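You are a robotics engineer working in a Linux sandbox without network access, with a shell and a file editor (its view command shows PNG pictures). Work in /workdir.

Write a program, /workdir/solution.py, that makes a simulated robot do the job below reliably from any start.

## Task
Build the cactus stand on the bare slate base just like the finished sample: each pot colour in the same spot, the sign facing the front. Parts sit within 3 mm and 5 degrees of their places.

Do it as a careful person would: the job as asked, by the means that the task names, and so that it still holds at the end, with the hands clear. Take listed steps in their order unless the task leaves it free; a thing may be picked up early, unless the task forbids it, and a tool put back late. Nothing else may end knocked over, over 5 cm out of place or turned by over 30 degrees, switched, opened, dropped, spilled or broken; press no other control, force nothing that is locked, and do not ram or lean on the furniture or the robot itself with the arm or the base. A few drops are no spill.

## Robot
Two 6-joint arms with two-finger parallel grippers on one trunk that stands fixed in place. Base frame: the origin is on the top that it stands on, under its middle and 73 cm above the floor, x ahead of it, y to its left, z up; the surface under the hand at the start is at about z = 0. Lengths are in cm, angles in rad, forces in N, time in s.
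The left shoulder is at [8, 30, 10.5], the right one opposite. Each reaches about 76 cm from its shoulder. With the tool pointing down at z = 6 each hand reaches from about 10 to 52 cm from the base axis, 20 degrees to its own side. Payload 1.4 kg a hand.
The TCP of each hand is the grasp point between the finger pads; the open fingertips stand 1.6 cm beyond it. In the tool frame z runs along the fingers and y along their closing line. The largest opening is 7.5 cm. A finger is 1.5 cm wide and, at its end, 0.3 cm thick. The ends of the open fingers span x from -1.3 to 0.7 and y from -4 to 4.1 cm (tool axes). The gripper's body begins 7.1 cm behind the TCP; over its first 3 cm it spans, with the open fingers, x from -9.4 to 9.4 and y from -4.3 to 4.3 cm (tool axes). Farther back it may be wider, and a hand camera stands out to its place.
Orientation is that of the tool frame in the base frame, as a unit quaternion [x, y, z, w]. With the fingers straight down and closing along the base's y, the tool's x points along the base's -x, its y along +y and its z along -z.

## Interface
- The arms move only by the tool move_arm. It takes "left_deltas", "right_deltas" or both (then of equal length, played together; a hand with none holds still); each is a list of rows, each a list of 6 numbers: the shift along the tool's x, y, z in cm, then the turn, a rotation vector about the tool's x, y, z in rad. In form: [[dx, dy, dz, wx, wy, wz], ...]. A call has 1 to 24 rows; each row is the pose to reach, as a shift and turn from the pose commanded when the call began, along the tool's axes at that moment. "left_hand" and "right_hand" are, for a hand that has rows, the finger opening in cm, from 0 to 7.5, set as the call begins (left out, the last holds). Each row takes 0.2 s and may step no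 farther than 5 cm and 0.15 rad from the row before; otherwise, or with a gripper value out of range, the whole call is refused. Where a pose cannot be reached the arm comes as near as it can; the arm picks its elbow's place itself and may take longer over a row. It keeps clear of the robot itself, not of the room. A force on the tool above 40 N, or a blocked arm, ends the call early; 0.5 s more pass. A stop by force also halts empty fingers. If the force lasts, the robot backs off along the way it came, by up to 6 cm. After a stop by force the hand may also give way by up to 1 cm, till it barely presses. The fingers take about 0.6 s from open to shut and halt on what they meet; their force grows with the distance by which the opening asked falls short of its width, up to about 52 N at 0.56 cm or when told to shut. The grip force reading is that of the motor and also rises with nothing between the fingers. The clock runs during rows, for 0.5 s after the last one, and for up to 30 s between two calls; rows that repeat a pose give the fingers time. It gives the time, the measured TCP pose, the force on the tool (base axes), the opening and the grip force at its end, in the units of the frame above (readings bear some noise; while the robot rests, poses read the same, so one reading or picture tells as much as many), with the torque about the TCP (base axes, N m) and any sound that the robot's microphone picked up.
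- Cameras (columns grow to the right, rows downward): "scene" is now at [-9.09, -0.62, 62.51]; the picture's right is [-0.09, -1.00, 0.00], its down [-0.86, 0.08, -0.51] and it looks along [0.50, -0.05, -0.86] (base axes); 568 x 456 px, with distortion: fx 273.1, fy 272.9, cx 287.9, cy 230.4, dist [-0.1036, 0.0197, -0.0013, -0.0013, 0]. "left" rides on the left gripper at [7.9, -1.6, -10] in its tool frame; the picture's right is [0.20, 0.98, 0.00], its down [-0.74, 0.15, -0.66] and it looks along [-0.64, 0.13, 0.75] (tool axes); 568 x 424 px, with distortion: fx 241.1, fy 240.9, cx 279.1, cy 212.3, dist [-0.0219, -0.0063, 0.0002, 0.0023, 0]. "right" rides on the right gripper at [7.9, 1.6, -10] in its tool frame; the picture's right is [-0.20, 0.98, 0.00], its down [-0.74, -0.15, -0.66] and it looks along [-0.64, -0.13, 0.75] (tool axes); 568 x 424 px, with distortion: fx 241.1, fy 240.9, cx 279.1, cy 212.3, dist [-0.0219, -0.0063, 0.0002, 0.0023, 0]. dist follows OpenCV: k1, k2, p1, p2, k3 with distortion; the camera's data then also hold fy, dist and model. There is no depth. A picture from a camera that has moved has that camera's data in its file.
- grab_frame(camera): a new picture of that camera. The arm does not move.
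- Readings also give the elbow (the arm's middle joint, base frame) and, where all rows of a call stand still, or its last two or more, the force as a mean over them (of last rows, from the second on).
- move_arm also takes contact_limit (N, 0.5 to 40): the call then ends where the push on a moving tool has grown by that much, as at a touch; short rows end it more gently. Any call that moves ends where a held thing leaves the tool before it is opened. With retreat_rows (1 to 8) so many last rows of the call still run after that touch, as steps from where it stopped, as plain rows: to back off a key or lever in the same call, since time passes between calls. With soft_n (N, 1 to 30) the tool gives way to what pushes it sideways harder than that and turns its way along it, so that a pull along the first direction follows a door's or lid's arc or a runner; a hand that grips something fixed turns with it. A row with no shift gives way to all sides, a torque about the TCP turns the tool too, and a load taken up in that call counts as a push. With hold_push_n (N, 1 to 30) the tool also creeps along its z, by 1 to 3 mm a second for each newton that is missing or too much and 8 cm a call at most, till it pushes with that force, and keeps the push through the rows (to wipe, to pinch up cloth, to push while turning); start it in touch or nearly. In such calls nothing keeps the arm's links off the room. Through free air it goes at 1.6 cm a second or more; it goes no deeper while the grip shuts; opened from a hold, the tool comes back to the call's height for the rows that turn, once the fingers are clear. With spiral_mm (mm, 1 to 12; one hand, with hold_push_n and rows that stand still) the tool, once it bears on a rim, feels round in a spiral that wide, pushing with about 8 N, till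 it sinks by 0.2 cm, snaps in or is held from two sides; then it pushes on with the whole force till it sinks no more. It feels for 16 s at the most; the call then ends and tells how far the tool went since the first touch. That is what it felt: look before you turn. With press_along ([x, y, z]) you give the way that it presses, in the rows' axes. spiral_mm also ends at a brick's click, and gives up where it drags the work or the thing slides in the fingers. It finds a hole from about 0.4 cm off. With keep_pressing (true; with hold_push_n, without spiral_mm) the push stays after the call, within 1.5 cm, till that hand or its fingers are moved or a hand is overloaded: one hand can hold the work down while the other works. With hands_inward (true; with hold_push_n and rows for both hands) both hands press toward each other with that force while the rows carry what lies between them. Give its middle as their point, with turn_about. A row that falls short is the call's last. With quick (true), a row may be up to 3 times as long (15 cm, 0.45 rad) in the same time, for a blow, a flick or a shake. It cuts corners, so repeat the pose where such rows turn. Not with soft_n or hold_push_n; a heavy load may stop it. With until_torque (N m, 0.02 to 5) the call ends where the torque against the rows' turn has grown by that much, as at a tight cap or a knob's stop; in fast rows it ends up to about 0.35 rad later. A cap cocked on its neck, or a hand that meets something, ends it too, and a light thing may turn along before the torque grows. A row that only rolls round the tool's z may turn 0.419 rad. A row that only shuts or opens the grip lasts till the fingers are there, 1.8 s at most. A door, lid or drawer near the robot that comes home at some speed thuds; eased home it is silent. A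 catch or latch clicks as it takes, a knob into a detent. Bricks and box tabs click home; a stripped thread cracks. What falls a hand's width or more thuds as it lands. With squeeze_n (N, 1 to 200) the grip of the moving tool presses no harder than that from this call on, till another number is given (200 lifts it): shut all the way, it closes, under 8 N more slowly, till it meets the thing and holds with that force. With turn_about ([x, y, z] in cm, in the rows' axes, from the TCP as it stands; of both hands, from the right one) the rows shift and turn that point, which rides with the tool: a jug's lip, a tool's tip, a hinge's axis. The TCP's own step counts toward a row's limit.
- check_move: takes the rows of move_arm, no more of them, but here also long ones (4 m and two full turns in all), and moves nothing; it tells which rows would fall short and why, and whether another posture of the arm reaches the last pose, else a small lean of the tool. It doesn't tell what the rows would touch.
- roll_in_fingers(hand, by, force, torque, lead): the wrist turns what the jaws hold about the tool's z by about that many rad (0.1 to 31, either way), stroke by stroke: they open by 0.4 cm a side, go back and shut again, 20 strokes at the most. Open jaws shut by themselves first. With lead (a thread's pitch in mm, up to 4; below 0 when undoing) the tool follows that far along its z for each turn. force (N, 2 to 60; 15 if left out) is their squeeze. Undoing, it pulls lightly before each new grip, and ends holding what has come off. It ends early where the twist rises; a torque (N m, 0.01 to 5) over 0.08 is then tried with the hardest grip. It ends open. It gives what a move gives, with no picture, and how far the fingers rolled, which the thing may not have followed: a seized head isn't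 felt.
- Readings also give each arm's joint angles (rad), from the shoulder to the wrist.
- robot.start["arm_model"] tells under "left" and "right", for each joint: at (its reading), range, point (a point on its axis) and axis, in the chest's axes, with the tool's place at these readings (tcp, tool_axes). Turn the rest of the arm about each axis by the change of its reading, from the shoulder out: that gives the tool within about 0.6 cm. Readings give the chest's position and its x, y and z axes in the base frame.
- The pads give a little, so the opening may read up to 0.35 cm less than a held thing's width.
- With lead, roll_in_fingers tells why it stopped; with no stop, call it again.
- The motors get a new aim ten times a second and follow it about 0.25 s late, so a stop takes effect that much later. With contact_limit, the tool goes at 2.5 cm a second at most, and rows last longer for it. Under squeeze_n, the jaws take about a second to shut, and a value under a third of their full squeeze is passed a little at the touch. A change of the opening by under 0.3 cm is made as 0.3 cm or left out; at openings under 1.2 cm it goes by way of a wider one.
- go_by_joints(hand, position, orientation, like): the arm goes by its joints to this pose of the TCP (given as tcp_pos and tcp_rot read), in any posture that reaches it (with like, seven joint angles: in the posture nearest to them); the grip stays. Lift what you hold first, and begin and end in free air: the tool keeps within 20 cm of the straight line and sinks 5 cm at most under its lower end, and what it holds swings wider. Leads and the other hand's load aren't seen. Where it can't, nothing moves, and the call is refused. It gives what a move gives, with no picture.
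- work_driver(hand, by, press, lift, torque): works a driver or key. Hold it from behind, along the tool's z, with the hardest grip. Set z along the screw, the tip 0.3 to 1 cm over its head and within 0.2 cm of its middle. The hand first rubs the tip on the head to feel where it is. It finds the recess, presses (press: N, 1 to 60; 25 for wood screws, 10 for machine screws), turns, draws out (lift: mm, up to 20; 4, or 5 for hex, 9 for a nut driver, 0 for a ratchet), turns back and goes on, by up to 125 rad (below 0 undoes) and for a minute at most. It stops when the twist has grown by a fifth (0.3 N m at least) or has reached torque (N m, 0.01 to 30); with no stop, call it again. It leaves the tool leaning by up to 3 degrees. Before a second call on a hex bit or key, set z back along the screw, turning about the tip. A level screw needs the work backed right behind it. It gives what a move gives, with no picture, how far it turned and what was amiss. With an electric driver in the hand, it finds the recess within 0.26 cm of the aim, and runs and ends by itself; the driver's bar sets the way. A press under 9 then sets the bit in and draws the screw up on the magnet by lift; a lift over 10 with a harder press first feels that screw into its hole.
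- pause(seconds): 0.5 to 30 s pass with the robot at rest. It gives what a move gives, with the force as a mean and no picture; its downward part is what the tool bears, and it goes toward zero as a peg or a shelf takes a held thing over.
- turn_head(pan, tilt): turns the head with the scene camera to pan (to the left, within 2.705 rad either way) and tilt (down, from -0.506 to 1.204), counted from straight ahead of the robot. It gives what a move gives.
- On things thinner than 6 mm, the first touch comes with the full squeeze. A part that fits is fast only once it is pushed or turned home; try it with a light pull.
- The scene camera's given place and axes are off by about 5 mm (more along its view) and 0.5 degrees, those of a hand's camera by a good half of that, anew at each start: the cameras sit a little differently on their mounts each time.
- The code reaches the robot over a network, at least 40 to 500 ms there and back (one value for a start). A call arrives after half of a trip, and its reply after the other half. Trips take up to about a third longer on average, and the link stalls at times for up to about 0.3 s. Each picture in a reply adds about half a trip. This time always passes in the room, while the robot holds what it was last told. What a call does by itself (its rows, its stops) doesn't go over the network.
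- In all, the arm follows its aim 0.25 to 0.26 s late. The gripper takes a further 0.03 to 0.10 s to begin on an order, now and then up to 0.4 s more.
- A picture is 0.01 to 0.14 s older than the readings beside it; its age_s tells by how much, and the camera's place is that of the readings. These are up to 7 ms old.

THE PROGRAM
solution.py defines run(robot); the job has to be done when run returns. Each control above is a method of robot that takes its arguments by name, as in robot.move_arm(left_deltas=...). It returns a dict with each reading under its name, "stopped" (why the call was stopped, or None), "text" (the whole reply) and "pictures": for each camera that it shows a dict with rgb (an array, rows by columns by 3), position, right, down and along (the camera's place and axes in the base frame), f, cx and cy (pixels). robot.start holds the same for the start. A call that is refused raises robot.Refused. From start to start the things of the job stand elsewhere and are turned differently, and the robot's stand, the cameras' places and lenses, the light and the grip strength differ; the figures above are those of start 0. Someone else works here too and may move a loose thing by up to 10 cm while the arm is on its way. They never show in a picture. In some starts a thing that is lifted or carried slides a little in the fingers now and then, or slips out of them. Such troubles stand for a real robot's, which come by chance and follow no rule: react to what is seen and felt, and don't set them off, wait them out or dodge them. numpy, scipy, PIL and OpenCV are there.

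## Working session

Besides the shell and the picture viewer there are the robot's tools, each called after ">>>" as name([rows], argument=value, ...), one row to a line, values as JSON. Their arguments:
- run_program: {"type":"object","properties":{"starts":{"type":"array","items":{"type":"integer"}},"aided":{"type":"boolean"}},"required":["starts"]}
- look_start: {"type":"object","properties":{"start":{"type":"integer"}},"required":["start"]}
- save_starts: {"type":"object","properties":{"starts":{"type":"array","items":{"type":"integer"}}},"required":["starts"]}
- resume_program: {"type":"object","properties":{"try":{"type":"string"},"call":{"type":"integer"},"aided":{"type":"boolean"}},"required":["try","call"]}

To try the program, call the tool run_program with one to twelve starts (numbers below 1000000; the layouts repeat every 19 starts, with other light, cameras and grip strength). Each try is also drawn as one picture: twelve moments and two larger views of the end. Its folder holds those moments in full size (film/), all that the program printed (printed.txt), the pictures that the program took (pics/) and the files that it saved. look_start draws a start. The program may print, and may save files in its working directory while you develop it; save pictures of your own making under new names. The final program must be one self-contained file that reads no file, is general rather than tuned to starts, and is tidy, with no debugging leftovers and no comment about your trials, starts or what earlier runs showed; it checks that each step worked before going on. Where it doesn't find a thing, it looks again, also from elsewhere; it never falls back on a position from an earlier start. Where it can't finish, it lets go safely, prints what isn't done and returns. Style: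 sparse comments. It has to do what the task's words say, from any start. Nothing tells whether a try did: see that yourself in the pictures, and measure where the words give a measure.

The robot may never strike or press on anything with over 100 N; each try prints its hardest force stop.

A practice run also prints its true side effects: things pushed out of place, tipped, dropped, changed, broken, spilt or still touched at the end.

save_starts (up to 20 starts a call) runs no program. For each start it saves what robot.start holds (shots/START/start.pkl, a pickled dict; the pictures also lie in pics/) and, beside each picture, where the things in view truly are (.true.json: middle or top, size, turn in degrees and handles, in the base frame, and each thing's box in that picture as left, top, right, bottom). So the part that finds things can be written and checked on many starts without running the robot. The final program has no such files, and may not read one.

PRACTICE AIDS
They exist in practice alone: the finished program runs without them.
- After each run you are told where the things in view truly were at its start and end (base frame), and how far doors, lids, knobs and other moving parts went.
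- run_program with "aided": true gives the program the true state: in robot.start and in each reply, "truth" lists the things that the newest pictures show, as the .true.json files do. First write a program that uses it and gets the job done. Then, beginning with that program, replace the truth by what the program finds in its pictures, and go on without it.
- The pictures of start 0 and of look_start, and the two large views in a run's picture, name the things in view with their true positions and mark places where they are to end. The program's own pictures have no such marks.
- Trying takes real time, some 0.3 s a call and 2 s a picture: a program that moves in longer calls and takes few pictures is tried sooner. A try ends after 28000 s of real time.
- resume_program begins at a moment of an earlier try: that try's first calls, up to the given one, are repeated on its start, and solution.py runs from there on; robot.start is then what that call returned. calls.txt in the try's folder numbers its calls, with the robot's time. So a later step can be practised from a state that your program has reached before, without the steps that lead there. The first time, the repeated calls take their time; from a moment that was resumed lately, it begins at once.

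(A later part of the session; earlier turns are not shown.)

```bash
cd /workdir && wc -l src/*.py && cat src/a_geom.py src/b_shapes.py
```

```text
   97 src/a_geom.py
  224 src/b_shapes.py
  294 src/c_vision.py
  131 src/c_visionz.py
  248 src/d_arm.py
  121 src/e_room.py
   57 src/f_calib.py
   21 src/g_note.py
  102 src/h_bench.py
  212 src/i_survey.py
  110 src/j_place.py
  365 src/k_job.py
 1982 total
import collections
import contextlib
import copy
import functools
import itertools

import cv2
import numpy as np
from scipy import ndimage
from scipy.optimize import linear_sum_assignment
from scipy.spatial import ConvexHull, Delaunay
from scipy.spatial.distance import cdist, pdist
from scipy.spatial.transform import Rotation

EX, EY, EZ = np.eye(3)
DEG = np.pi / 180


# ---------------------------------------------------------------- geometry

def unit(v):
    v = np.asarray(v, float)
    return v / (np.linalg.norm(v, axis=-1, keepdims=True) + 1e-12)


def rot(w):
    return cv2.Rodrigues(np.array(w, float))[0]


def rotvec(R):
    v = np.array([R[2, 1] - R[1, 2], R[0, 2] - R[2, 0], R[1, 0] - R[0, 1]]) / 2
    sin, cos = np.sqrt(v @ v), (np.trace(R) - 1) / 2
    if cos < -0.9:
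        return Rotation.from_matrix(R).as_rotvec()
    return v * np.arctan2(sin, cos) / max(sin, 1e-12)


def frame(x, y, z):
    return Rotation.from_matrix(np.array([x, y, z], float).T).as_matrix()


def pose(p=(0, 0, 0), R=None):
    T = np.eye(4)
    T[:3, 3] = p
    if R is not None:
        T[:3, :3] = R
    return T


def flat_pose(x, y, yaw, z=0.0):
    return pose((x, y, z), rot(EZ * yaw))


def inv(T):
    return pose(-T[:3, :3].T @ T[:3, 3], T[:3, :3].T)


def apply(T, P):
    return np.asarray(P, float) @ T[:3, :3].T + T[:3, 3]


def nudge(T, d):
    """T shifted and turned along its own axes."""
    return T @ pose(d[:3], rot(d[3:]))


def gap(A, B):
    """The nudge that takes A to B."""
    D = inv(A) @ B
    return np.r_[D[:3, 3], rotvec(D[:3, :3])]


def shifted(T, d):
    return pose(T[:3, 3] + d, T[:3, :3])


def yaw_of(T):
    return np.arctan2(T[1, 0], T[0, 0])


def tilt_of(T):
    return np.arccos(np.clip(T[2, 2], -1, 1))


def wrap(a):
    return (a + np.pi) % (2 * np.pi) - np.pi


def tool_axes(yaw, lean=0.0):
    """Fingers down, heading along yaw, their tips swung ahead by lean."""
    return rot(EZ * yaw) @ rot(-EY * lean) @ np.diag([-1.0, 1.0, -1.0])


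def spread(shift, turn):
    """Information matrix of a pose that is known to so many cm and degrees."""
    s = np.r_[np.ones(3) * shift, np.ones(3) * turn * DEG]
    return np.diag(1 / s ** 2)


# ---------------------------------------------------------------- the kit and the gripper

SOLID, CREASE, DARK, WARM, PLAIN, RIM, LIMB, FAINT = range(8)


class Shape:
    """Edges to look for, and convex solids that hide what lies behind them."""

    def __init__(self, colour, step=0.2, halo=0.0):
        self.colour, self.step, self.halo = np.array(colour, float), step, halo
        self.lines, self.solids = [], []

    def line(self, a, b, n1, n2, kind=SOLID, trim=0.08):
        self.lines.append((np.array(a, float), np.array(b, float), unit(n1), unit(n2), kind, trim))

    def box(self, x, y, z):
        self.solids.append(np.array(list(itertools.product(x, y, z)), float))

    def loop(self, corners, normal, kind, inward=False, trim=0.08):
        """The border of a face whose corners run anticlockwise about its normal."""
        for a, b in zip(corners, np.roll(corners, -1, 0)):
            self.line(a, b, normal, np.cross(b - a, normal) * (-1 if inward else 1), kind, trim)

    def prism(self, corners, depth):
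        """The edges of a face swept along depth; its corners run anticlockwise about depth."""
        corners, depth = np.array(corners, float), np.array(depth, float)
        self.loop(corners + depth, unit(depth), SOLID)
        self.loop(corners[::-1], -unit(depth), SOLID)
        for a, b, c in zip(np.roll(corners, 1, 0), corners, np.roll(corners, -1, 0)):
            if np.cross(b - a, c - b) @ depth > 0:
                self.line(b, b + depth, np.cross(b - a, depth), np.cross(c - b, depth))

    def finish(self):
        rows = []
        for k, (a, b, n1, n2, kind, trim) in enumerate(self.lines):
            length = np.linalg.norm(b - a)
            count = max(1, int(round((length - 2 * trim) / self.step)))
            for t in (trim + (np.arange(count) + 0.5) / count * (length - 2 * trim)) / length:
                rows.append(np.r_[a + t * (b - a), (b - a) / length, n1, n2, kind, k, t])
        self.rows = np.array(rows).reshape(-1, 15)
        faces = [np.unique(ConvexHull(s).equations.round(5), axis=0) for s in self.solids]
        most = max([len(f) for f in faces], default=0)
        self.planes = np.array([np.vstack([f] + [f[:1]] * (most - len(f))) for f in faces])
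        self.corners = np.vstack(self.solids) if self.solids else np.zeros((1, 3))
        self.centre = (self.corners.min(0) + self.corners.max(0)) / 2
        self.radius = np.linalg.norm(self.corners - self.centre, axis=1).max()
        self.blocks = np.array([np.r_[s.min(0), s.max(0), 0] for s in self.solids])
        return self

    def skin(self, step):
        """Points along the edges of its solids."""
        out = []
        for s in self.solids:
            for face in ConvexHull(s).simplices:
                for a, b in itertools.combinations(s[face], 2):
                    out.append(np.linspace(a, b, 2 + int(np.linalg.norm(b - a) / step)))
        out = np.vstack(out)
        return out[np.unique(np.round(out / step * 1.5), axis=0, return_index=True)[1]]

    def points(self, eye):
        r = self.rows
        return r[:, :3], r[:, 3:6], r[:, 6:9], r[:, 9:12], r[:, 12].astype(int), r[:, 13:]


def rectangle(x, y, z):
    return np.array([(x[0], y[0], z), (x[1], y[0], z), (x[1], y[1], z), (x[0], y[1], z)], float)


def circle(x, y, z, r, n=20):
    a = np.arange(n) * 2 * np.pi / n
    return np.c_[x + r * np.cos(a), y + r * np.sin(a), np.full(n, z)]


@functools.lru_cache(64)
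def gripper_shape(side, opening):
    """The fingers at this opening and the body behind them, in the tool's frame."""
    S = Shape((1, 1, 1), halo=0.06)
    for s in (1, -1):
        def at(x, y, z):
            return np.array([x, s * (opening / 2 + y), z])

        def pad(x, z):
            return at(x, 0.047 * (1.6 - z) - 0.02, z)

        near = [pad(0.55, 1.6), pad(0.52, -5)]
        far = [pad(-0.54, 1.6), pad(-2.2, 0), pad(-4.74, -3)]
        back = [at(0.55, 0.27, 1.6), at(0.55, 0.75, -1.08), at(0.52, 2.41, -5)]
        face = (0, -s, -0.047)
        S.line(*near, face, EX, LIMB, 0.15)
        S.line(near[0], far[0], face, EZ, LIMB, 0.15)
        S.line(near[0], back[0], EX, EZ, LIMB, 0.05)
        for a, b in zip(far, far[1:]):
            S.line(a, b, face, np.cross(b - a, EY) * np.sign(np.cross(b - a, EY)[2]), LIMB, 0.15)
        for a, b in zip(back, back[1:]):
            S.line(a, b, EX, np.cross(b - a, EX) * np.sign(s * np.cross(b - a, EX)[1]), LIMB, 0.15)
        waist = [pad(0.55, -1.08), pad(-3.15, -1.08), back[1], at(-3.15, 0.75, -1.08)]
        S.solids.append(np.array([near[0], far[0], far[1], back[0], at(-0.54, 0.27, 1.6)] + waist))
        S.solids.append(np.array(waist + [far[2], back[2], at(-6.5, 2.41, -5), pad(-6.5, -5), pad(0.55, -6.3),
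                                          at(0.55, 2.5, -6.3), pad(-8, -6.8), at(-8, 2.5, -6.8)]))
    S.box((-9, 1.2), (-4.6, 4.6), (-12, -7.25))
    S.box((-9, 1.1), sorted(side * (np.array([3.6, -2.5]) - opening / 2)), (-7.6, -6.45))
    S.box((-9, -0.8), sorted(side * (np.array([0.0, 2.6]) + opening / 2)), (-7.8, -6.0))
    return S.finish()


def block_shape(x, y, z):
    S = Shape((1, 1, 1))
    S.box(x, y, z)
    return S.finish()


# A stand's frame: x to its back, y to its left, z up from the table.
WOOD, SLATE, GREEN = (178, 152, 104), (135, 142, 152), (92, 150, 122)
BASE_TOP, SLOT_X, SLOT_Y, TONGUE = 1.6, 0.6, 5.8, 0.82
STEP_X, STEP_Z, TAB = (-3.93, -0.73, 2.47), (2.0, 4.4, 6.8), 0.85
POST_X, POST_Z, FORK, NOTCH = 4.8, 12.68, 1.15, 1.0
BOARD_TOP, POCKET_Y, POCKET = 0.8, 2.4, 0.5
POT_TOP, POT_BAND, PLANT_TOP = 1.98, 1.33, 4.6
RACK_TOP, RACK_Y, HOLDER_FLOOR = 1.35, 2.5, 0.3


def base_shape():
    S = Shape(SLATE, 0.25)
    S.prism(rectangle((-6.3, 6.3), (-7.5, 7.5), 0), BASE_TOP * EZ)
    S.lines = [line for line in S.lines if max(line[0][2], line[1][2]) > 1]
    S.box((-6.3, 6.3), (-7.5, 7.5), (0, BASE_TOP))
    for y in (SLOT_Y, -SLOT_Y):
        S.loop(rectangle((SLOT_X - 3.51, SLOT_X + 3.51), (y - 0.21, y + 0.21), BASE_TOP), EZ, DARK, True)
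    S.loop(rectangle((-6.07, -5.27), (-3.5, 3.5), BASE_TOP), EZ, WARM, True)
    return S.finish()


def panel_shape():
    S = Shape(WOOD)
    border = []
    for x, z in zip(STEP_X, STEP_Z):
        front, top = round(x - 1.57, 2), z + TAB
        border += [(front, z), (x - 0.6, z), (x - 0.6, top - 0.1), (x - 0.5, top), (x + 0.5, top),
                   (x + 0.6, top - 0.1), (x + 0.6, z), (front + 3.2, z)]
        S.box((front, 5.5), (-0.2, 0.2), (0, z))
        S.box((x - 0.6, x + 0.6), (-0.2, 0.2), (z, top))
    floor = POST_Z - FORK
    border += [(4.1, POST_Z), (POST_X - 0.25, POST_Z), (POST_X - 0.25, floor), (POST_X + 0.25, floor),
               (POST_X + 0.25, POST_Z), (5.5, POST_Z), (5.5, 0), (3.5, 0), (3.5, -TONGUE),
               (-3.5, -TONGUE), (-3.5, 0), (-5.5, 0)]
    S.box((4.1, 5.5), (-0.2, 0.2), (0, floor))
    S.box((4.1, POST_X - 0.25), (-0.2, 0.2), (floor, POST_Z))
    S.box((POST_X + 0.25, 5.5), (-0.2, 0.2), (floor, POST_Z))
    S.box((-3.5, 3.5), (-0.2, 0.2), (-TONGUE, 0))
    S.prism([(x, -0.2, z) for x, z in border], 0.4 * EY)
    S.lines = [line for line in S.lines if max(line[0][2], line[1][2]) > -0.1]
    return S.finish()


def board_shape():
    S = Shape(GREEN)
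    S.prism(rectangle((-1.5, 1.5), (-6.8, 6.8), 0.3), (BOARD_TOP - 0.3) * EZ)
    S.box((-1.5, 1.5), (-6.8, 6.8), (0, BOARD_TOP))
    for s in (1, -1):
        S.loop(rectangle((-0.62, 0.62), (s * SLOT_Y - 0.22, s * SLOT_Y + 0.22), BOARD_TOP), EZ, DARK, True)
        S.loop(circle(0, s * POCKET_Y, BOARD_TOP, 0.82, 24), EZ, RIM, True, 0)
    return S.finish()


def sign_shape():
    S = Shape(WOOD)
    border = [(-6.8, 0)]
    for y in (-SLOT_Y, SLOT_Y):
        border += [(y - 0.22, 0), (y - 0.22, NOTCH), (y + 0.22, NOTCH), (y + 0.22, 0)]
    S.prism([(-0.2, y, z) for y, z in border + [(6.8, 0), (6.8, 2.8), (-6.8, 2.8)]], 0.4 * EX)
    S.loop(np.array([(-0.2, 5, 0.2), (-0.2, -5, 0.2), (-0.2, -5, 2.6), (-0.2, 5, 2.6)]), -EX, WARM)
    S.box((-0.2, 0.2), (-6.8, 6.8), (NOTCH, 2.8))
    S.box((-0.2, 0.2), (-5.58, 5.58), (0, NOTCH))
    S.box((-0.2, 0.2), (6.02, 6.8), (0, NOTCH))
    S.box((-0.2, 0.2), (-6.8, -6.02), (0, NOTCH))
    return S.finish()


class PotShape(Shape):
    """A round pot: its outline depends on where it is seen from."""
    WALLS = ((0, 0.68, POT_BAND, 0.88), (POT_BAND, 1.0, POT_TOP, 1.02))

    def __init__(self):
        super().__init__((1, 1, 1), 0.12)
        self.solids = [np.vstack([circle(0, 0, z0, r0 - 0.02, 12), circle(0, 0, z1, r1 - 0.02, 12)])
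                       for z0, r0, z1, r1 in self.WALLS]
        self.solids.append(np.vstack([circle(0, 0, POT_TOP, 0.55, 8), circle(0, 0, PLANT_TOP, 0.55, 8)]))
        self.finish()
        self.blocks = np.array([[0, 0, 0.9, 0, 0, PLANT_TOP - 0.8, 1.0]])

    def points(self, eye):
        facing, rows = np.arctan2(eye[1], eye[0]), []
        for r, z, half, faint in ((0.68, 0, 1.25, 0), (1.0, POT_BAND, 1.4, 1.1), (1.02, POT_TOP, 2.4, 1.5),
                                  (0.885, POT_TOP, 2.1, 3)):
            for a in np.linspace(-half, half, int(2 * half * r / self.step)):
                n = np.array([np.cos(facing + a), np.sin(facing + a), 0])
                rows.append((r * n + z * EZ, np.cross(EZ, n), n, FAINT if abs(a) < faint else PLAIN))
        for z0, r0, z1, r1 in self.WALLS:
            k = (r1 - r0) / (z1 - z0)
            half = np.arccos(np.clip((r0 + k * (eye[2] - z0)) / np.hypot(*eye[:2]), -1, 1))
            for a, z in itertools.product((facing - half, facing + half), np.arange(z0 + 0.1, z1 - 0.05, self.step)):
                n = np.array([np.cos(a), np.sin(a), 0])
                rows.append(((r0 + k * (z - z0)) * n + z * EZ, unit(k * n + EZ), n, PLAIN))
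        P, along, out, kind = map(np.array, zip(*rows))
        return P, along, unit(eye - P), out, kind, np.zeros((len(P), 2))


def sample_shape():
    S = Shape(GREEN)
    S.box((-6.3, 6.3), (-7.5, 7.5), (0, BASE_TOP))
    for x, z in zip(np.array(STEP_X) + SLOT_X, np.array(STEP_Z) + BASE_TOP):
        S.prism(rectangle((x - 1.5, x + 1.5), (-6.8, 6.8), z + 0.3), (BOARD_TOP - 0.3) * EZ)
        S.box((x - 1.5, 6.1), (-6.8, 6.8), (0, z + BOARD_TOP))
        for y in (POCKET_Y, -POCKET_Y):
            S.box((x - 1, x + 1), (y - 1, y + 1), (z, z + BOARD_TOP - POCKET + PLANT_TOP))
    S.box((4.7, 6.1), (-6.8, 6.8), (0, 15))
    return S.finish()


SAMPLE, POSTER = sample_shape(), block_shape((0, 16), (0, 45), (-2, 31))
RACK, HOLDER = block_shape((-4.6, 4.6), (-4.6, 4.6), (0, RACK_TOP)), block_shape((-1.2, 1.2), (-7.8, 7.8), (0, 0.85))
BASE, PANEL, BOARD, SIGN, POT = base_shape(), panel_shape(), board_shape(), sign_shape(), PotShape()
```

```bash
cd /workdir && cat src/c_vision.py src/c_visionz.py
```

```text
# ---------------------------------------------------------------- fitting shapes to pictures

class View:
    def __init__(self, pic):
        self.rgb = np.ascontiguousarray(pic["rgb"][..., :3]).astype(np.float32)
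        self.h, self.w = self.rgb.shape[:2]
        self.f = np.array([pic["f"], pic.get("fy", pic["f"])], float)
        self.c = np.array([pic["cx"], pic["cy"]], float)
        self.dist = np.array(pic.get("dist", np.zeros(5)), float)
        self.told = pose(pic["position"], frame(pic["right"], pic["down"], pic["along"]))
        self.T = self.told.copy()

    def pixels(self, Q):
        """Pixels of points in the camera's frame; far off the picture if they are behind it."""
        z = np.maximum(Q[..., 2], 1e-3)
        x, y = Q[..., 0] / z, Q[..., 1] / z
        k1, k2, p1, p2, k3 = self.dist
        r = np.minimum(x * x + y * y, 3.0)
        g = 1 + r * (k1 + r * (k2 + r * k3))
        u = x * g + 2 * p1 * x * y + p2 * (r + 2 * x * x)
        v = y * g + 2 * p2 * x * y + p1 * (r + 2 * y * y)
        uv = np.stack([u, v], -1) * self.f + self.c
        return np.where((Q[..., 2:] > 0.5) & (r[..., None] < 3.0), uv, -1e4)

    def project(self, P):
        return self.pixels(apply(inv(self.T), P))

    def rays(self, uv):
        K = np.array([[self.f[0], 0, self.c[0]], [0, self.f[1], self.c[1]], [0, 0, 1]])
        n = cv2.undistortPoints(np.asarray(uv, float).reshape(-1, 1, 2), K, self.dist)[:, 0]
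        return unit(np.c_[n, np.ones(len(n))]) @ self.T[:3, :3].T

    def on_level(self, uv, z):
        d = self.rays(uv)
        return self.T[:3, 3] + d * ((z - self.T[2, 3]) / d[:, 2])[:, None]

    def inside(self, uv, edge=3):
        return (uv[..., 0] > edge) & (uv[..., 0] < self.w - 1 - edge) & \
               (uv[..., 1] > edge) & (uv[..., 1] < self.h - 1 - edge)

    def sample(self, uv, image=None):
        image = self.rgb if image is None else image
        m = np.asarray(uv, np.float32).reshape(-1, 2)
        n = len(m)
        m = np.pad(m, ((0, -n % 512 or 512), (0, 0))).reshape(-1, 512, 2)
        out = cv2.remap(image, m, None, cv2.INTER_LINEAR, borderMode=cv2.BORDER_REPLICATE)
        return out.reshape((-1,) + image.shape[2:])[:n].reshape(np.shape(uv)[:-1] + image.shape[2:])


class Body:
    """A shape at a pose in the room, or in the camera's frame if it rides with the hand."""

    def __init__(self, shape, T, info=None, rides=False, name=""):
        self.shape, self.T, self.info, self.rides, self.name = shape, T, info, rides, name
        self.seen = self.shown = self.missed = 0
        self.tint = None

    def in_camera(self, view):
        return self.T if self.rides else inv(view.T) @ self.T

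    def in_room(self, view):
        return view.T @ self.T if self.rides else self.T


def hidden(view, Q, bodies, own=None, margin=0.1):
    """Which of the points Q (camera's frame) lie behind one of the bodies."""
    out = np.zeros(len(Q), bool)
    for b in bodies:
        if not len(b.shape.planes) or not len(Q):
            continue
        M = inv(b.in_camera(view))
        grow = -0.02 if b is own else margin + b.shape.halo
        d = apply(M, Q) - M[:3, 3]
        length = np.linalg.norm(d, axis=1)
        to = b.shape.centre - M[:3, 3]
        near = np.linalg.norm(np.cross(d, to), axis=1) < (b.shape.radius + 2 * abs(grow)) * length
        idx = np.flatnonzero(near & ~out)
        if not len(idx):
            continue
        N, off = b.shape.planes[..., :3], b.shape.planes[..., 3]
        start = N @ M[:3, 3] + off - grow
        slope = np.einsum("spk,nk->nsp", N, d[idx])
        slope = np.where(np.abs(slope) < 1e-9, 1e-9, slope)
        t = -start / slope
        enter = np.where(slope < 0, t, 0).max(2)
        leave = np.where(slope > 0, t, 9).min(2)
        stop = 1 - (0.03 if b is own else 2.5 * grow) / length[idx]
        out[idx] = ((enter < leave) & (enter < stop[:, None])).any(1)
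    return out


def outline(view, body, bodies, margin=0.1):
    """The body's edge points that the view shows: places, tangents, outward ways and kinds."""
    C = body.in_camera(view)
    eye = inv(C)[:3, 3]
    P, D, N1, N2, kind, ids = body.shape.points(eye)
    look = unit(eye - P)
    f1, f2 = (N1 * look).sum(1), (N2 * look).sum(1)
    front, both = np.maximum(f1, f2) > 0.04, np.minimum(f1, f2) > 0.03
    keep = np.select([kind == SOLID, kind == LIMB], [front, front & (np.minimum(f1, f2) < -0.02)], f1 > 0.15)
    first = ((f1 >= f2) | ((kind != SOLID) & (kind != LIMB)))[:, None]
    face, out = np.where(first, N1, N2), np.where(first, N2, N1)
    out = unit(out - (out * face).sum(1)[:, None] * face)
    kind = np.where((kind == SOLID) & both, CREASE, np.where(kind == RIM, SOLID, kind))
    depth = np.linalg.norm(eye - P, axis=1)
    Q = apply(C, P)
    uv = view.pixels(Q)
    along = (view.pixels(Q + 0.01 * D @ C[:3, :3].T) - uv) / 0.01
    keep &= view.inside(uv) & (np.linalg.norm(along, axis=1) > 0.25 * view.f[0] / depth)
    idx = np.flatnonzero(keep)
    idx = idx[~hidden(view, Q[idx], bodies, body, margin)]
    P, Q, uv, along = P[idx], Q[idx], uv[idx], along[idx]
    size = np.linalg.norm(along, axis=1) * body.shape.step
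    t = unit(along)
    n = np.c_[t[:, 1], -t[:, 0]]
    away = view.pixels(Q + 0.01 * out[idx] @ C[:3, :3].T) - uv
    n *= np.where((away * n).sum(1) < 0, -1, 1)[:, None]
    return dict(P=P, uv=uv, t=t, n=n, kind=kind[idx], size=size, ids=ids[idx])


def own_colour(view, body, e):
    """The body's colour as this camera shows it, as a unit vector."""
    m = unit(body.shape.colour)
    k = e["kind"] <= DARK
    c = view.sample(e["uv"][k] - 2.5 * e["n"][k])
    c = unit(c[c.sum(1) > 90])
    for width in (0.13, 0.08, 0.06):
        near = c[np.linalg.norm(c - m, axis=1) < width]
        if len(near) >= 8:
            m = unit(np.median(near, 0))
    return m


def edge_strength(view, body, e, reach):
    """How much each place across each edge point looks like that edge."""
    s = np.arange(-reach - 3, reach + 3.01, 0.5)
    uv = e["uv"][:, None] + s[None, :, None] * e["n"][:, None]
    side = e["t"][:, None] * np.clip(e["size"] / 3, 0.5, 1.5)[:, None, None]
    I = (view.sample(uv) + view.sample(uv + side) + view.sample(uv - side)) / 3
    G = ndimage.gaussian_filter1d(I, 1.6, axis=1, order=1) * 2
    I = ndimage.gaussian_filter1d(I, 1.6, axis=1)
    m = own_colour(view, body, e)
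    off = I - (I @ m)[..., None] * m
    angle = np.linalg.norm(off, axis=2) / (np.linalg.norm(I, axis=2) + 15)
    inner, outer = np.roll(angle, 4, 1), np.roll(angle, -4, 1)
    mine = 1 / (1 + (inner / 0.09) ** 4)
    rise = (G * unit(np.roll(off, -5, 1) - np.roll(off, 5, 1))).sum(2)
    bright = G @ m
    shade = 0.5 * np.abs(bright) * mine / (1 + (outer / 0.12) ** 4)
    kind, middle = e["kind"][:, None], len(s) // 2
    e["blank"] = (e["kind"] <= CREASE) & (np.maximum(inner, outer)[:, middle] < 0.08) | (e["kind"] == FAINT)
    S = np.select(
        [kind == SOLID, kind == CREASE, kind == DARK, kind == WARM],
        [np.maximum(2.5 * rise * mine * np.clip((outer - inner) / 0.04, 0, 1), 0.6 * shade),
         shade,
         -bright * mine,
         1.5 * (G @ np.array([0.7, 0.0, -0.7]))],
        np.linalg.norm(G, axis=2))
    S = np.where(view.inside(uv, 1), np.maximum(S, 0), 0)
    return s[6:-6], S[:, 6:-6]


def edge_offsets(s, S, width):
    peak = (S[:, 1:-1] >= S[:, :-2]) & (S[:, 1:-1] > S[:, 2:])
    score = np.where(peak, np.minimum(S[:, 1:-1], 25 + 0.2 * S[:, 1:-1]), 0) * np.exp(-0.5 * (s[1:-1] / width) ** 2)
    k = score.argmax(1) + 1
    i = np.arange(len(S))
    a, b, c = S[i, k - 1], S[i, k], S[i, k + 1]
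    frac = 0.5 * (a - c) / np.minimum(a - 2 * b + c, -1e-6)
    return s[k] + 0.5 * np.clip(frac, -0.5, 0.5), np.where(score.max(1) > 0, b, 0)


def edge_slopes(view, body, e):
    """Pixels that each edge point moves outward per nudge of the body and of the camera."""
    C = body.in_camera(view)
    Q = apply(C, e["P"])
    g = np.stack([((view.pixels(Q + 0.001 * a) - e["uv"]) * e["n"]).sum(1) for a in np.eye(3)], 1) / 0.001
    gb = g @ C[:3, :3]
    return np.c_[gb, np.cross(e["P"], gb)], -np.c_[g, np.cross(Q, g)]


def fit(view, bodies, others=(), cam_info=None, reaches=(8, 5, 3, 2, 2), origin=None):
    """Moves the camera (if cam_info is given) and the bodies that have an info onto the picture's edges."""
    everything = list(bodies) + list(others)
    free = [b for b in bodies if b.info is not None]
    n = 6 * len(free) + 6
    means = [view.T.copy()] + [b.T.copy() for b in free]
    if origin is not None:
        means[int(cam_info is None)] = origin
    prior = np.zeros((n, n))
    for k, info in enumerate([np.eye(6) * 1e12 if cam_info is None else cam_info] + [b.info for b in free]):
        prior[6 * k:6 * k + 6, 6 * k:6 * k + 6] = info
    H = prior
    for reach in reaches:
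        rows, offs, weights, owners = [], [], [], []
        for b in bodies:
            e = outline(view, b, everything, 0.06 + 0.02 * reach)
            b.shown, b.seen, b.edges = len(e["P"]), 0, e
            if not b.shown:
                continue
            d, strength = edge_offsets(*edge_strength(view, b, e, reach), 0.6 * reach + 0.3)
            Jb, Jc = edge_slopes(view, b, e)
            J = np.zeros((len(d), n))
            if not b.rides:
                J[:, :6] = Jc
            if b in free:
                k = 6 + 6 * free.index(b)
                J[:, k:k + 6] = Jb
            w = np.where(strength > 2.5, strength ** 2 / (strength ** 2 + 64), 0) * np.minimum(e["size"] / 3, 1.5)
            e["d"], e["w"] = d, w * np.where(np.isin(e["kind"], (CREASE, FAINT)), 0.5, 1)
            rows.append(J), offs.append(d), weights.append(e["w"]), owners.append(b)
        if not rows:
            break
        J, d, w = np.vstack(rows), np.concatenate(offs), np.concatenate(weights)
        back = np.concatenate([gap(T, M) for T, M in zip([view.T] + [b.T for b in free], means)])
        x = np.zeros(n)
        for scale in np.array([1, 0.7, 0.5, 0.35, 0.3, 0.25, 0.25]) * reach:
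            W = w / (1 + ((d - J @ x) / scale) ** 2) ** 2 / (0.3 * reach) ** 2
            H = prior + J.T @ (J * W[:, None])
            x = np.linalg.solve(H, J.T @ (W * d) + prior @ back)
        view.T = nudge(view.T, x[:6])
        for k, b in enumerate(free):
            b.T = nudge(b.T, x[6 * k + 6:6 * k + 12])
        for b, Jb in zip(owners, rows):
            e = b.edges
            e["d"] = e["d"] - Jb @ x
            e["good"] = (np.abs(e["d"]) < 0.9) & (e["w"] > 0)
            b.seen = int(e["good"].sum())
            b.shown = len(Jb) - int(0.6 * (e["blank"] & ~e["good"]).sum())
    cov = np.linalg.inv(H)
    view.cov = cov[:6, :6]
    for k, b in enumerate(free):
        b.cov = cov[6 * k + 6:6 * k + 12, 6 * k + 6:6 * k + 12]


def seek(view, bodies, others, info, move_camera, reach=24, rounds=2):
    """Coarse search for the camera's pose, or the first body's, within what info allows."""
    rng = np.random.default_rng(0)
    everything = list(bodies) + list(others)
    start = (view.T if move_camera else bodies[0].T).copy()
    for _ in range(rounds):
        Js, Ss = [], []
        for b in bodies:
            e = outline(view, b, everything, 0.25)
            if len(e["P"]):
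                s, S = edge_strength(view, b, e, reach)
                Js.append(edge_slopes(view, b, e)[1 if move_camera else 0])
                Ss.append(S / (S + 10) * np.minimum(e["size"] / 3, 1.5)[:, None])
        if not Js:
            return
        J, S = np.vstack(Js), np.vstack(Ss)
        pick = rng.permutation(len(J))[:300]
        J, S = J[pick], S[pick]
        back = gap(view.T if move_camera else bodies[0].T, start)
        mean, cov = np.zeros(6), np.linalg.inv(info)
        for blur in np.geomspace(reach / 5, 0.8, 7):
            B = np.pad(ndimage.gaussian_filter1d(S, 2 * blur, axis=1) * (1 + blur / 1.5), ((0, 0), (1, 1)))
            X = rng.multivariate_normal(mean, cov, 1200, method="cholesky")
            k = np.clip(np.round((X @ J.T + reach) * 2).astype(int) + 1, 0, B.shape[1] - 1)
            score = B[np.arange(len(J)), k].sum(1) - 0.5 * np.einsum("ni,ij,nj->n", X - back, info, X - back)
            best = X[np.argsort(-score)[:30]]
            mean = best[:10].mean(0)
            cov = 1.5 * np.cov(best.T) + 0.05 * cov
        if move_camera:
            view.T = nudge(view.T, mean)
        else:
            bodies[0].T = nudge(bodies[0].T, mean)
        reach = max(8, reach // 2)


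def match(bodies):
    return sum(b.seen for b in bodies) / max(sum(b.shown for b in bodies), 1)


def search(view, bodies, others, info, move_camera, enough=0.8, tries=6, reach=24):
    """Fits the camera or the first body, from more and more starting points; gives the best match."""
    rng = np.random.default_rng(1)
    holder = view if move_camera else bodies[0]
    start, best = holder.T.copy(), (-1, None)
    if not move_camera:
        holder.info = info
    for k in range(tries + 1):
        holder.T = nudge(start, rng.multivariate_normal(np.zeros(6), np.linalg.inv(info)) * (k > 1))
        if k:
            seek(view, bodies, others, info, move_camera, reach, 2 + (reach > 30))
        fit(view, bodies, others, info if move_camera else None, origin=start)
        best = max(best, (match(bodies) * min(1, sum(b.shown for b in bodies) / 30), holder.T), key=lambda b: b[0])
        if best[0] >= enough:
            return best[0]
    holder.T = best[1]
    fit(view, bodies, others, info if move_camera else None, (2, 2), start)
    return best[0]


# ---------------------------------------------------------------- finding things on the table

LIGHT, WARMTH, GREENNESS, REDNESS = (0.3, 0.4, 0.3), (1, 0, -1), (-0.5, 1, -0.5), (1, -1, 0)


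def probes(hue, contrast, points, *ways, signed=True):
    """Pairs of places, the first of which has that much more of a hue than the second."""
    return [(hue, contrast, signed, np.array(p, float), np.add(p, way)) for p in points for way in ways]


def border(hue, contrast, x, y, z, width, signed=True):
    out = []
    for s in (1, -1):
        across, along = np.linspace(0.7 - y, y - 0.7, int(y / 1.2) + 1), np.linspace(0.7 - x, x - 0.7, int(x / 1.5) + 2)
        out += probes(hue, contrast, [(s * (x - width), v, z) for v in across], (2 * s * width, 0, 0), signed=signed)
        out += probes(hue, contrast, [(u, s * (y - width), z) for u in along], (0, 2 * s * width, 0), signed=signed)
    return out


def stand_pattern(panels=(), levels=()):
    """A base with panels on these sides and boards on these levels."""
    out = 2 * probes(WARMTH, 0.25, [(-5.67, y, BASE_TOP) for y in (-3, -1.5, 0, 1.5, 3)], 1.1 * EX)
    slots = [(x, s * SLOT_Y, BASE_TOP) for x in (-2.3, -0.4, 1.6, 3.5) for s in (1, -1) if s not in panels]
    out += probes(LIGHT, -0.3, slots, 0.9 * EY, -0.9 * EY)
    out += [p for p in border(WARMTH, 0.25, 6.3, 7.5, BASE_TOP, 0.9, False) if not levels or p[3][0] < -3]
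    for k, s in itertools.product(levels, (1, -1)):
        x, z = STEP_X[k] + SLOT_X, STEP_Z[k] + BASE_TOP + BOARD_TOP
        out += probes(GREENNESS, 0.15, [(x + u, s * 6.4, z) for u in (-1, 1)], s * EY)
        out += probes(GREENNESS, 0.15, [(x - 1, s * y, z) for y in (0.5, 4.4)], -2.2 * EX)
        out += probes(GREENNESS, 0.1, [(x + 1, s * 4.4, z)], EX)
    return out


def board_pattern():
    pockets = probes(GREENNESS, -0.12, [(0, y, BOARD_TOP) for y in (POCKET_Y, -POCKET_Y)], 1.6 * EY, -1.6 * EY)
    return pockets + border(GREENNESS, 0.15, 1.5, 6.8, BOARD_TOP, 0.45)


def rack_pattern():
    out = border(REDNESS, 0.2, 4.6, 4.6, RACK_TOP, 0.6)
    for (x, z), s in itertools.product(zip(STEP_X[:2], STEP_Z), (1, -1)):
        out += 2 * probes(LIGHT, 0.2, [(x, s * RACK_Y, RACK_TOP + z + 0.4)], -2 * s * EY)
    return out


def holder_pattern():
    out = probes(REDNESS, 0.25, [(-0.9, y, 0.85) for y in np.linspace(-7, 7, 8)], -1.4 * EX)
    out += probes(REDNESS, 0.1, [(-0.9, y, 0.85) for y in np.linspace(-4, 4, 6)], (0.7, 0, 1.1))
    for s in (1, -1):
        out += probes(REDNESS, 0.25, [(x, s * 7.3, 0.85) for x in (-0.6, 0, 0.6)], s * EY)
        out += probes(REDNESS, 0.25, [(0, s * y, 3.0) for y in (3, 6)], 1.2 * EX)
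    return out + probes(LIGHT, -0.2, [(-0.2, 0, 1.7)], 3.7 * EY, -3.7 * EY)


class Chart:
    """A picture laid flat on level planes, so that a pattern can be tried at every place at once."""
    CELL, EDGE = 0.25, 44

    def __init__(self, view, x=(3, 66), y=(-50, 40)):
        self.view, self.log = view, np.log(cv2.GaussianBlur(view.rgb, (0, 0), 0.5) + 12)
        axes = [np.arange(low / self.CELL - self.EDGE, high / self.CELL + self.EDGE) * self.CELL for low, high in (x, y)]
        self.grid, self.levels = np.stack(np.meshgrid(*axes, [0.0], indexing="ij"), -1)[:, :, 0], {}

    def level(self, z, hue=None):
        if (z, hue) not in self.levels:
            if hue is None:
                uv = self.view.project(self.grid + z * EZ)
                self.levels[z, hue] = self.view.sample(uv, self.log) * self.view.inside(uv, 0)[..., None]
            else:
                self.levels[z, hue] = self.level(z) @ np.float32(hue)
        return self.levels[z, hue]

    def at(self, p, hue=None):
        i, j = np.round(p[:2] / self.CELL).astype(int) + self.EDGE
        level = self.level(round(p[2], 1), hue)
        return level[i:i + len(level) - 2 * self.EDGE, j:j + level.shape[1] - 2 * self.EDGE]

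    def peaks(self, score, yaw, apart, least):
        score = cv2.GaussianBlur(score, (0, 0), 0.7)
        top = np.argwhere((score == ndimage.maximum_filter(score, int(2 * apart / self.CELL))) & (score > least))
        found = [(score[i, j], flat_pose(*self.grid[i + self.EDGE, j + self.EDGE, :2], yaw[i, j])) for i, j in top]
        return sorted(found, key=lambda f: -f[0])

    def find(self, pattern, span, least):
        """Likely poses of a pattern that is turned by up to span degrees, with their scores, the best first."""
        yaws, scores = np.arange(-span, span + 1, 3) * DEG, []
        for yaw in yaws:
            R, score = rot(EZ * yaw), 0
            for hue, contrast, signed, p, q in pattern:
                d = (self.at(R @ p, hue) - self.at(R @ q, hue)) * np.float32(1 / contrast)
                score = score + np.tanh(d if signed else np.abs(d))
            scores.append(score / len(pattern))
        return self.peaks(np.max(scores, 0), yaws[np.argmax(scores, 0)], 1.5, least)

    def find_pots(self, least):
        """Discs with a green middle that stand out from the bare table or mat all round."""
        def differ(a, b):
            hues = np.float32([LIGHT, WARMTH, GREENNESS]).T * np.float32([0.6, 0.7, 2])
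            return np.sort(np.linalg.norm((a - b) @ hues, axis=-1), 0)

        rim, near, far = (np.array([self.at(p) for p in circle(0, 0, z, r, 12)])
                          for z, r in ((1.8, 0.75), (1.5, 1.8), (1.5, 2.8)))
        plant = (self.at(2.2 * EZ) + self.at(2.6 * EZ)) / 2
        green = np.tanh(np.sort((plant - rim) @ np.float32(GREENNESS), 0)[3] / 0.1)
        edged = np.tanh(differ(rim, near)[2] / 0.25)
        tinted = np.tanh(np.abs(near @ np.float32(WARMTH)).mean(0) / 0.3)
        busy = np.tanh(differ(near, far)[:8].mean(0) / 0.1)
        score = (green + edged + 1.2 * tinted - 0.8 * busy) / 3
        return self.peaks(score, np.zeros_like(score), 1.6, least)


def pot_tint(view, pot):
    """The colour of a pot's near wall, as numbers that lie close together for pots of one colour."""
    eye = inv(pot.in_camera(view))[:3, 3]
    P = [(r * np.cos(a), r * np.sin(a), z) for a in np.arctan2(eye[1], eye[0]) + np.linspace(-0.7, 0.7, 7)
         for r, z in ((0.8, 0.8), (0.83, 1.0), (1.0, 1.5), (1.0, 1.65))]
    colour = np.log(view.sample(view.project(apply(pot.in_room(view), P))) + 12)
    return np.median(colour @ np.array([LIGHT, WARMTH, REDNESS]).T, 0) * [0.7, 0.7, 1]


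def planted(view, pot):
    """How much greener a pot's middle is than its soil."""
    def redness(P):
        return np.median(np.log(view.sample(view.project(apply(pot.in_room(view), P))) + 12) @ REDNESS)

    eye = inv(pot.in_camera(view))[:3, 3]
    near = np.arctan2(eye[1], eye[0]) + np.linspace(-1.2, 1.2, 7)
    soil = np.c_[0.72 * np.cos(near), 0.72 * np.sin(near), np.full(7, POT_TOP - 0.1)]
    return redness(soil) - redness(circle(0, 0, 2.3, 0.15, 6))
```

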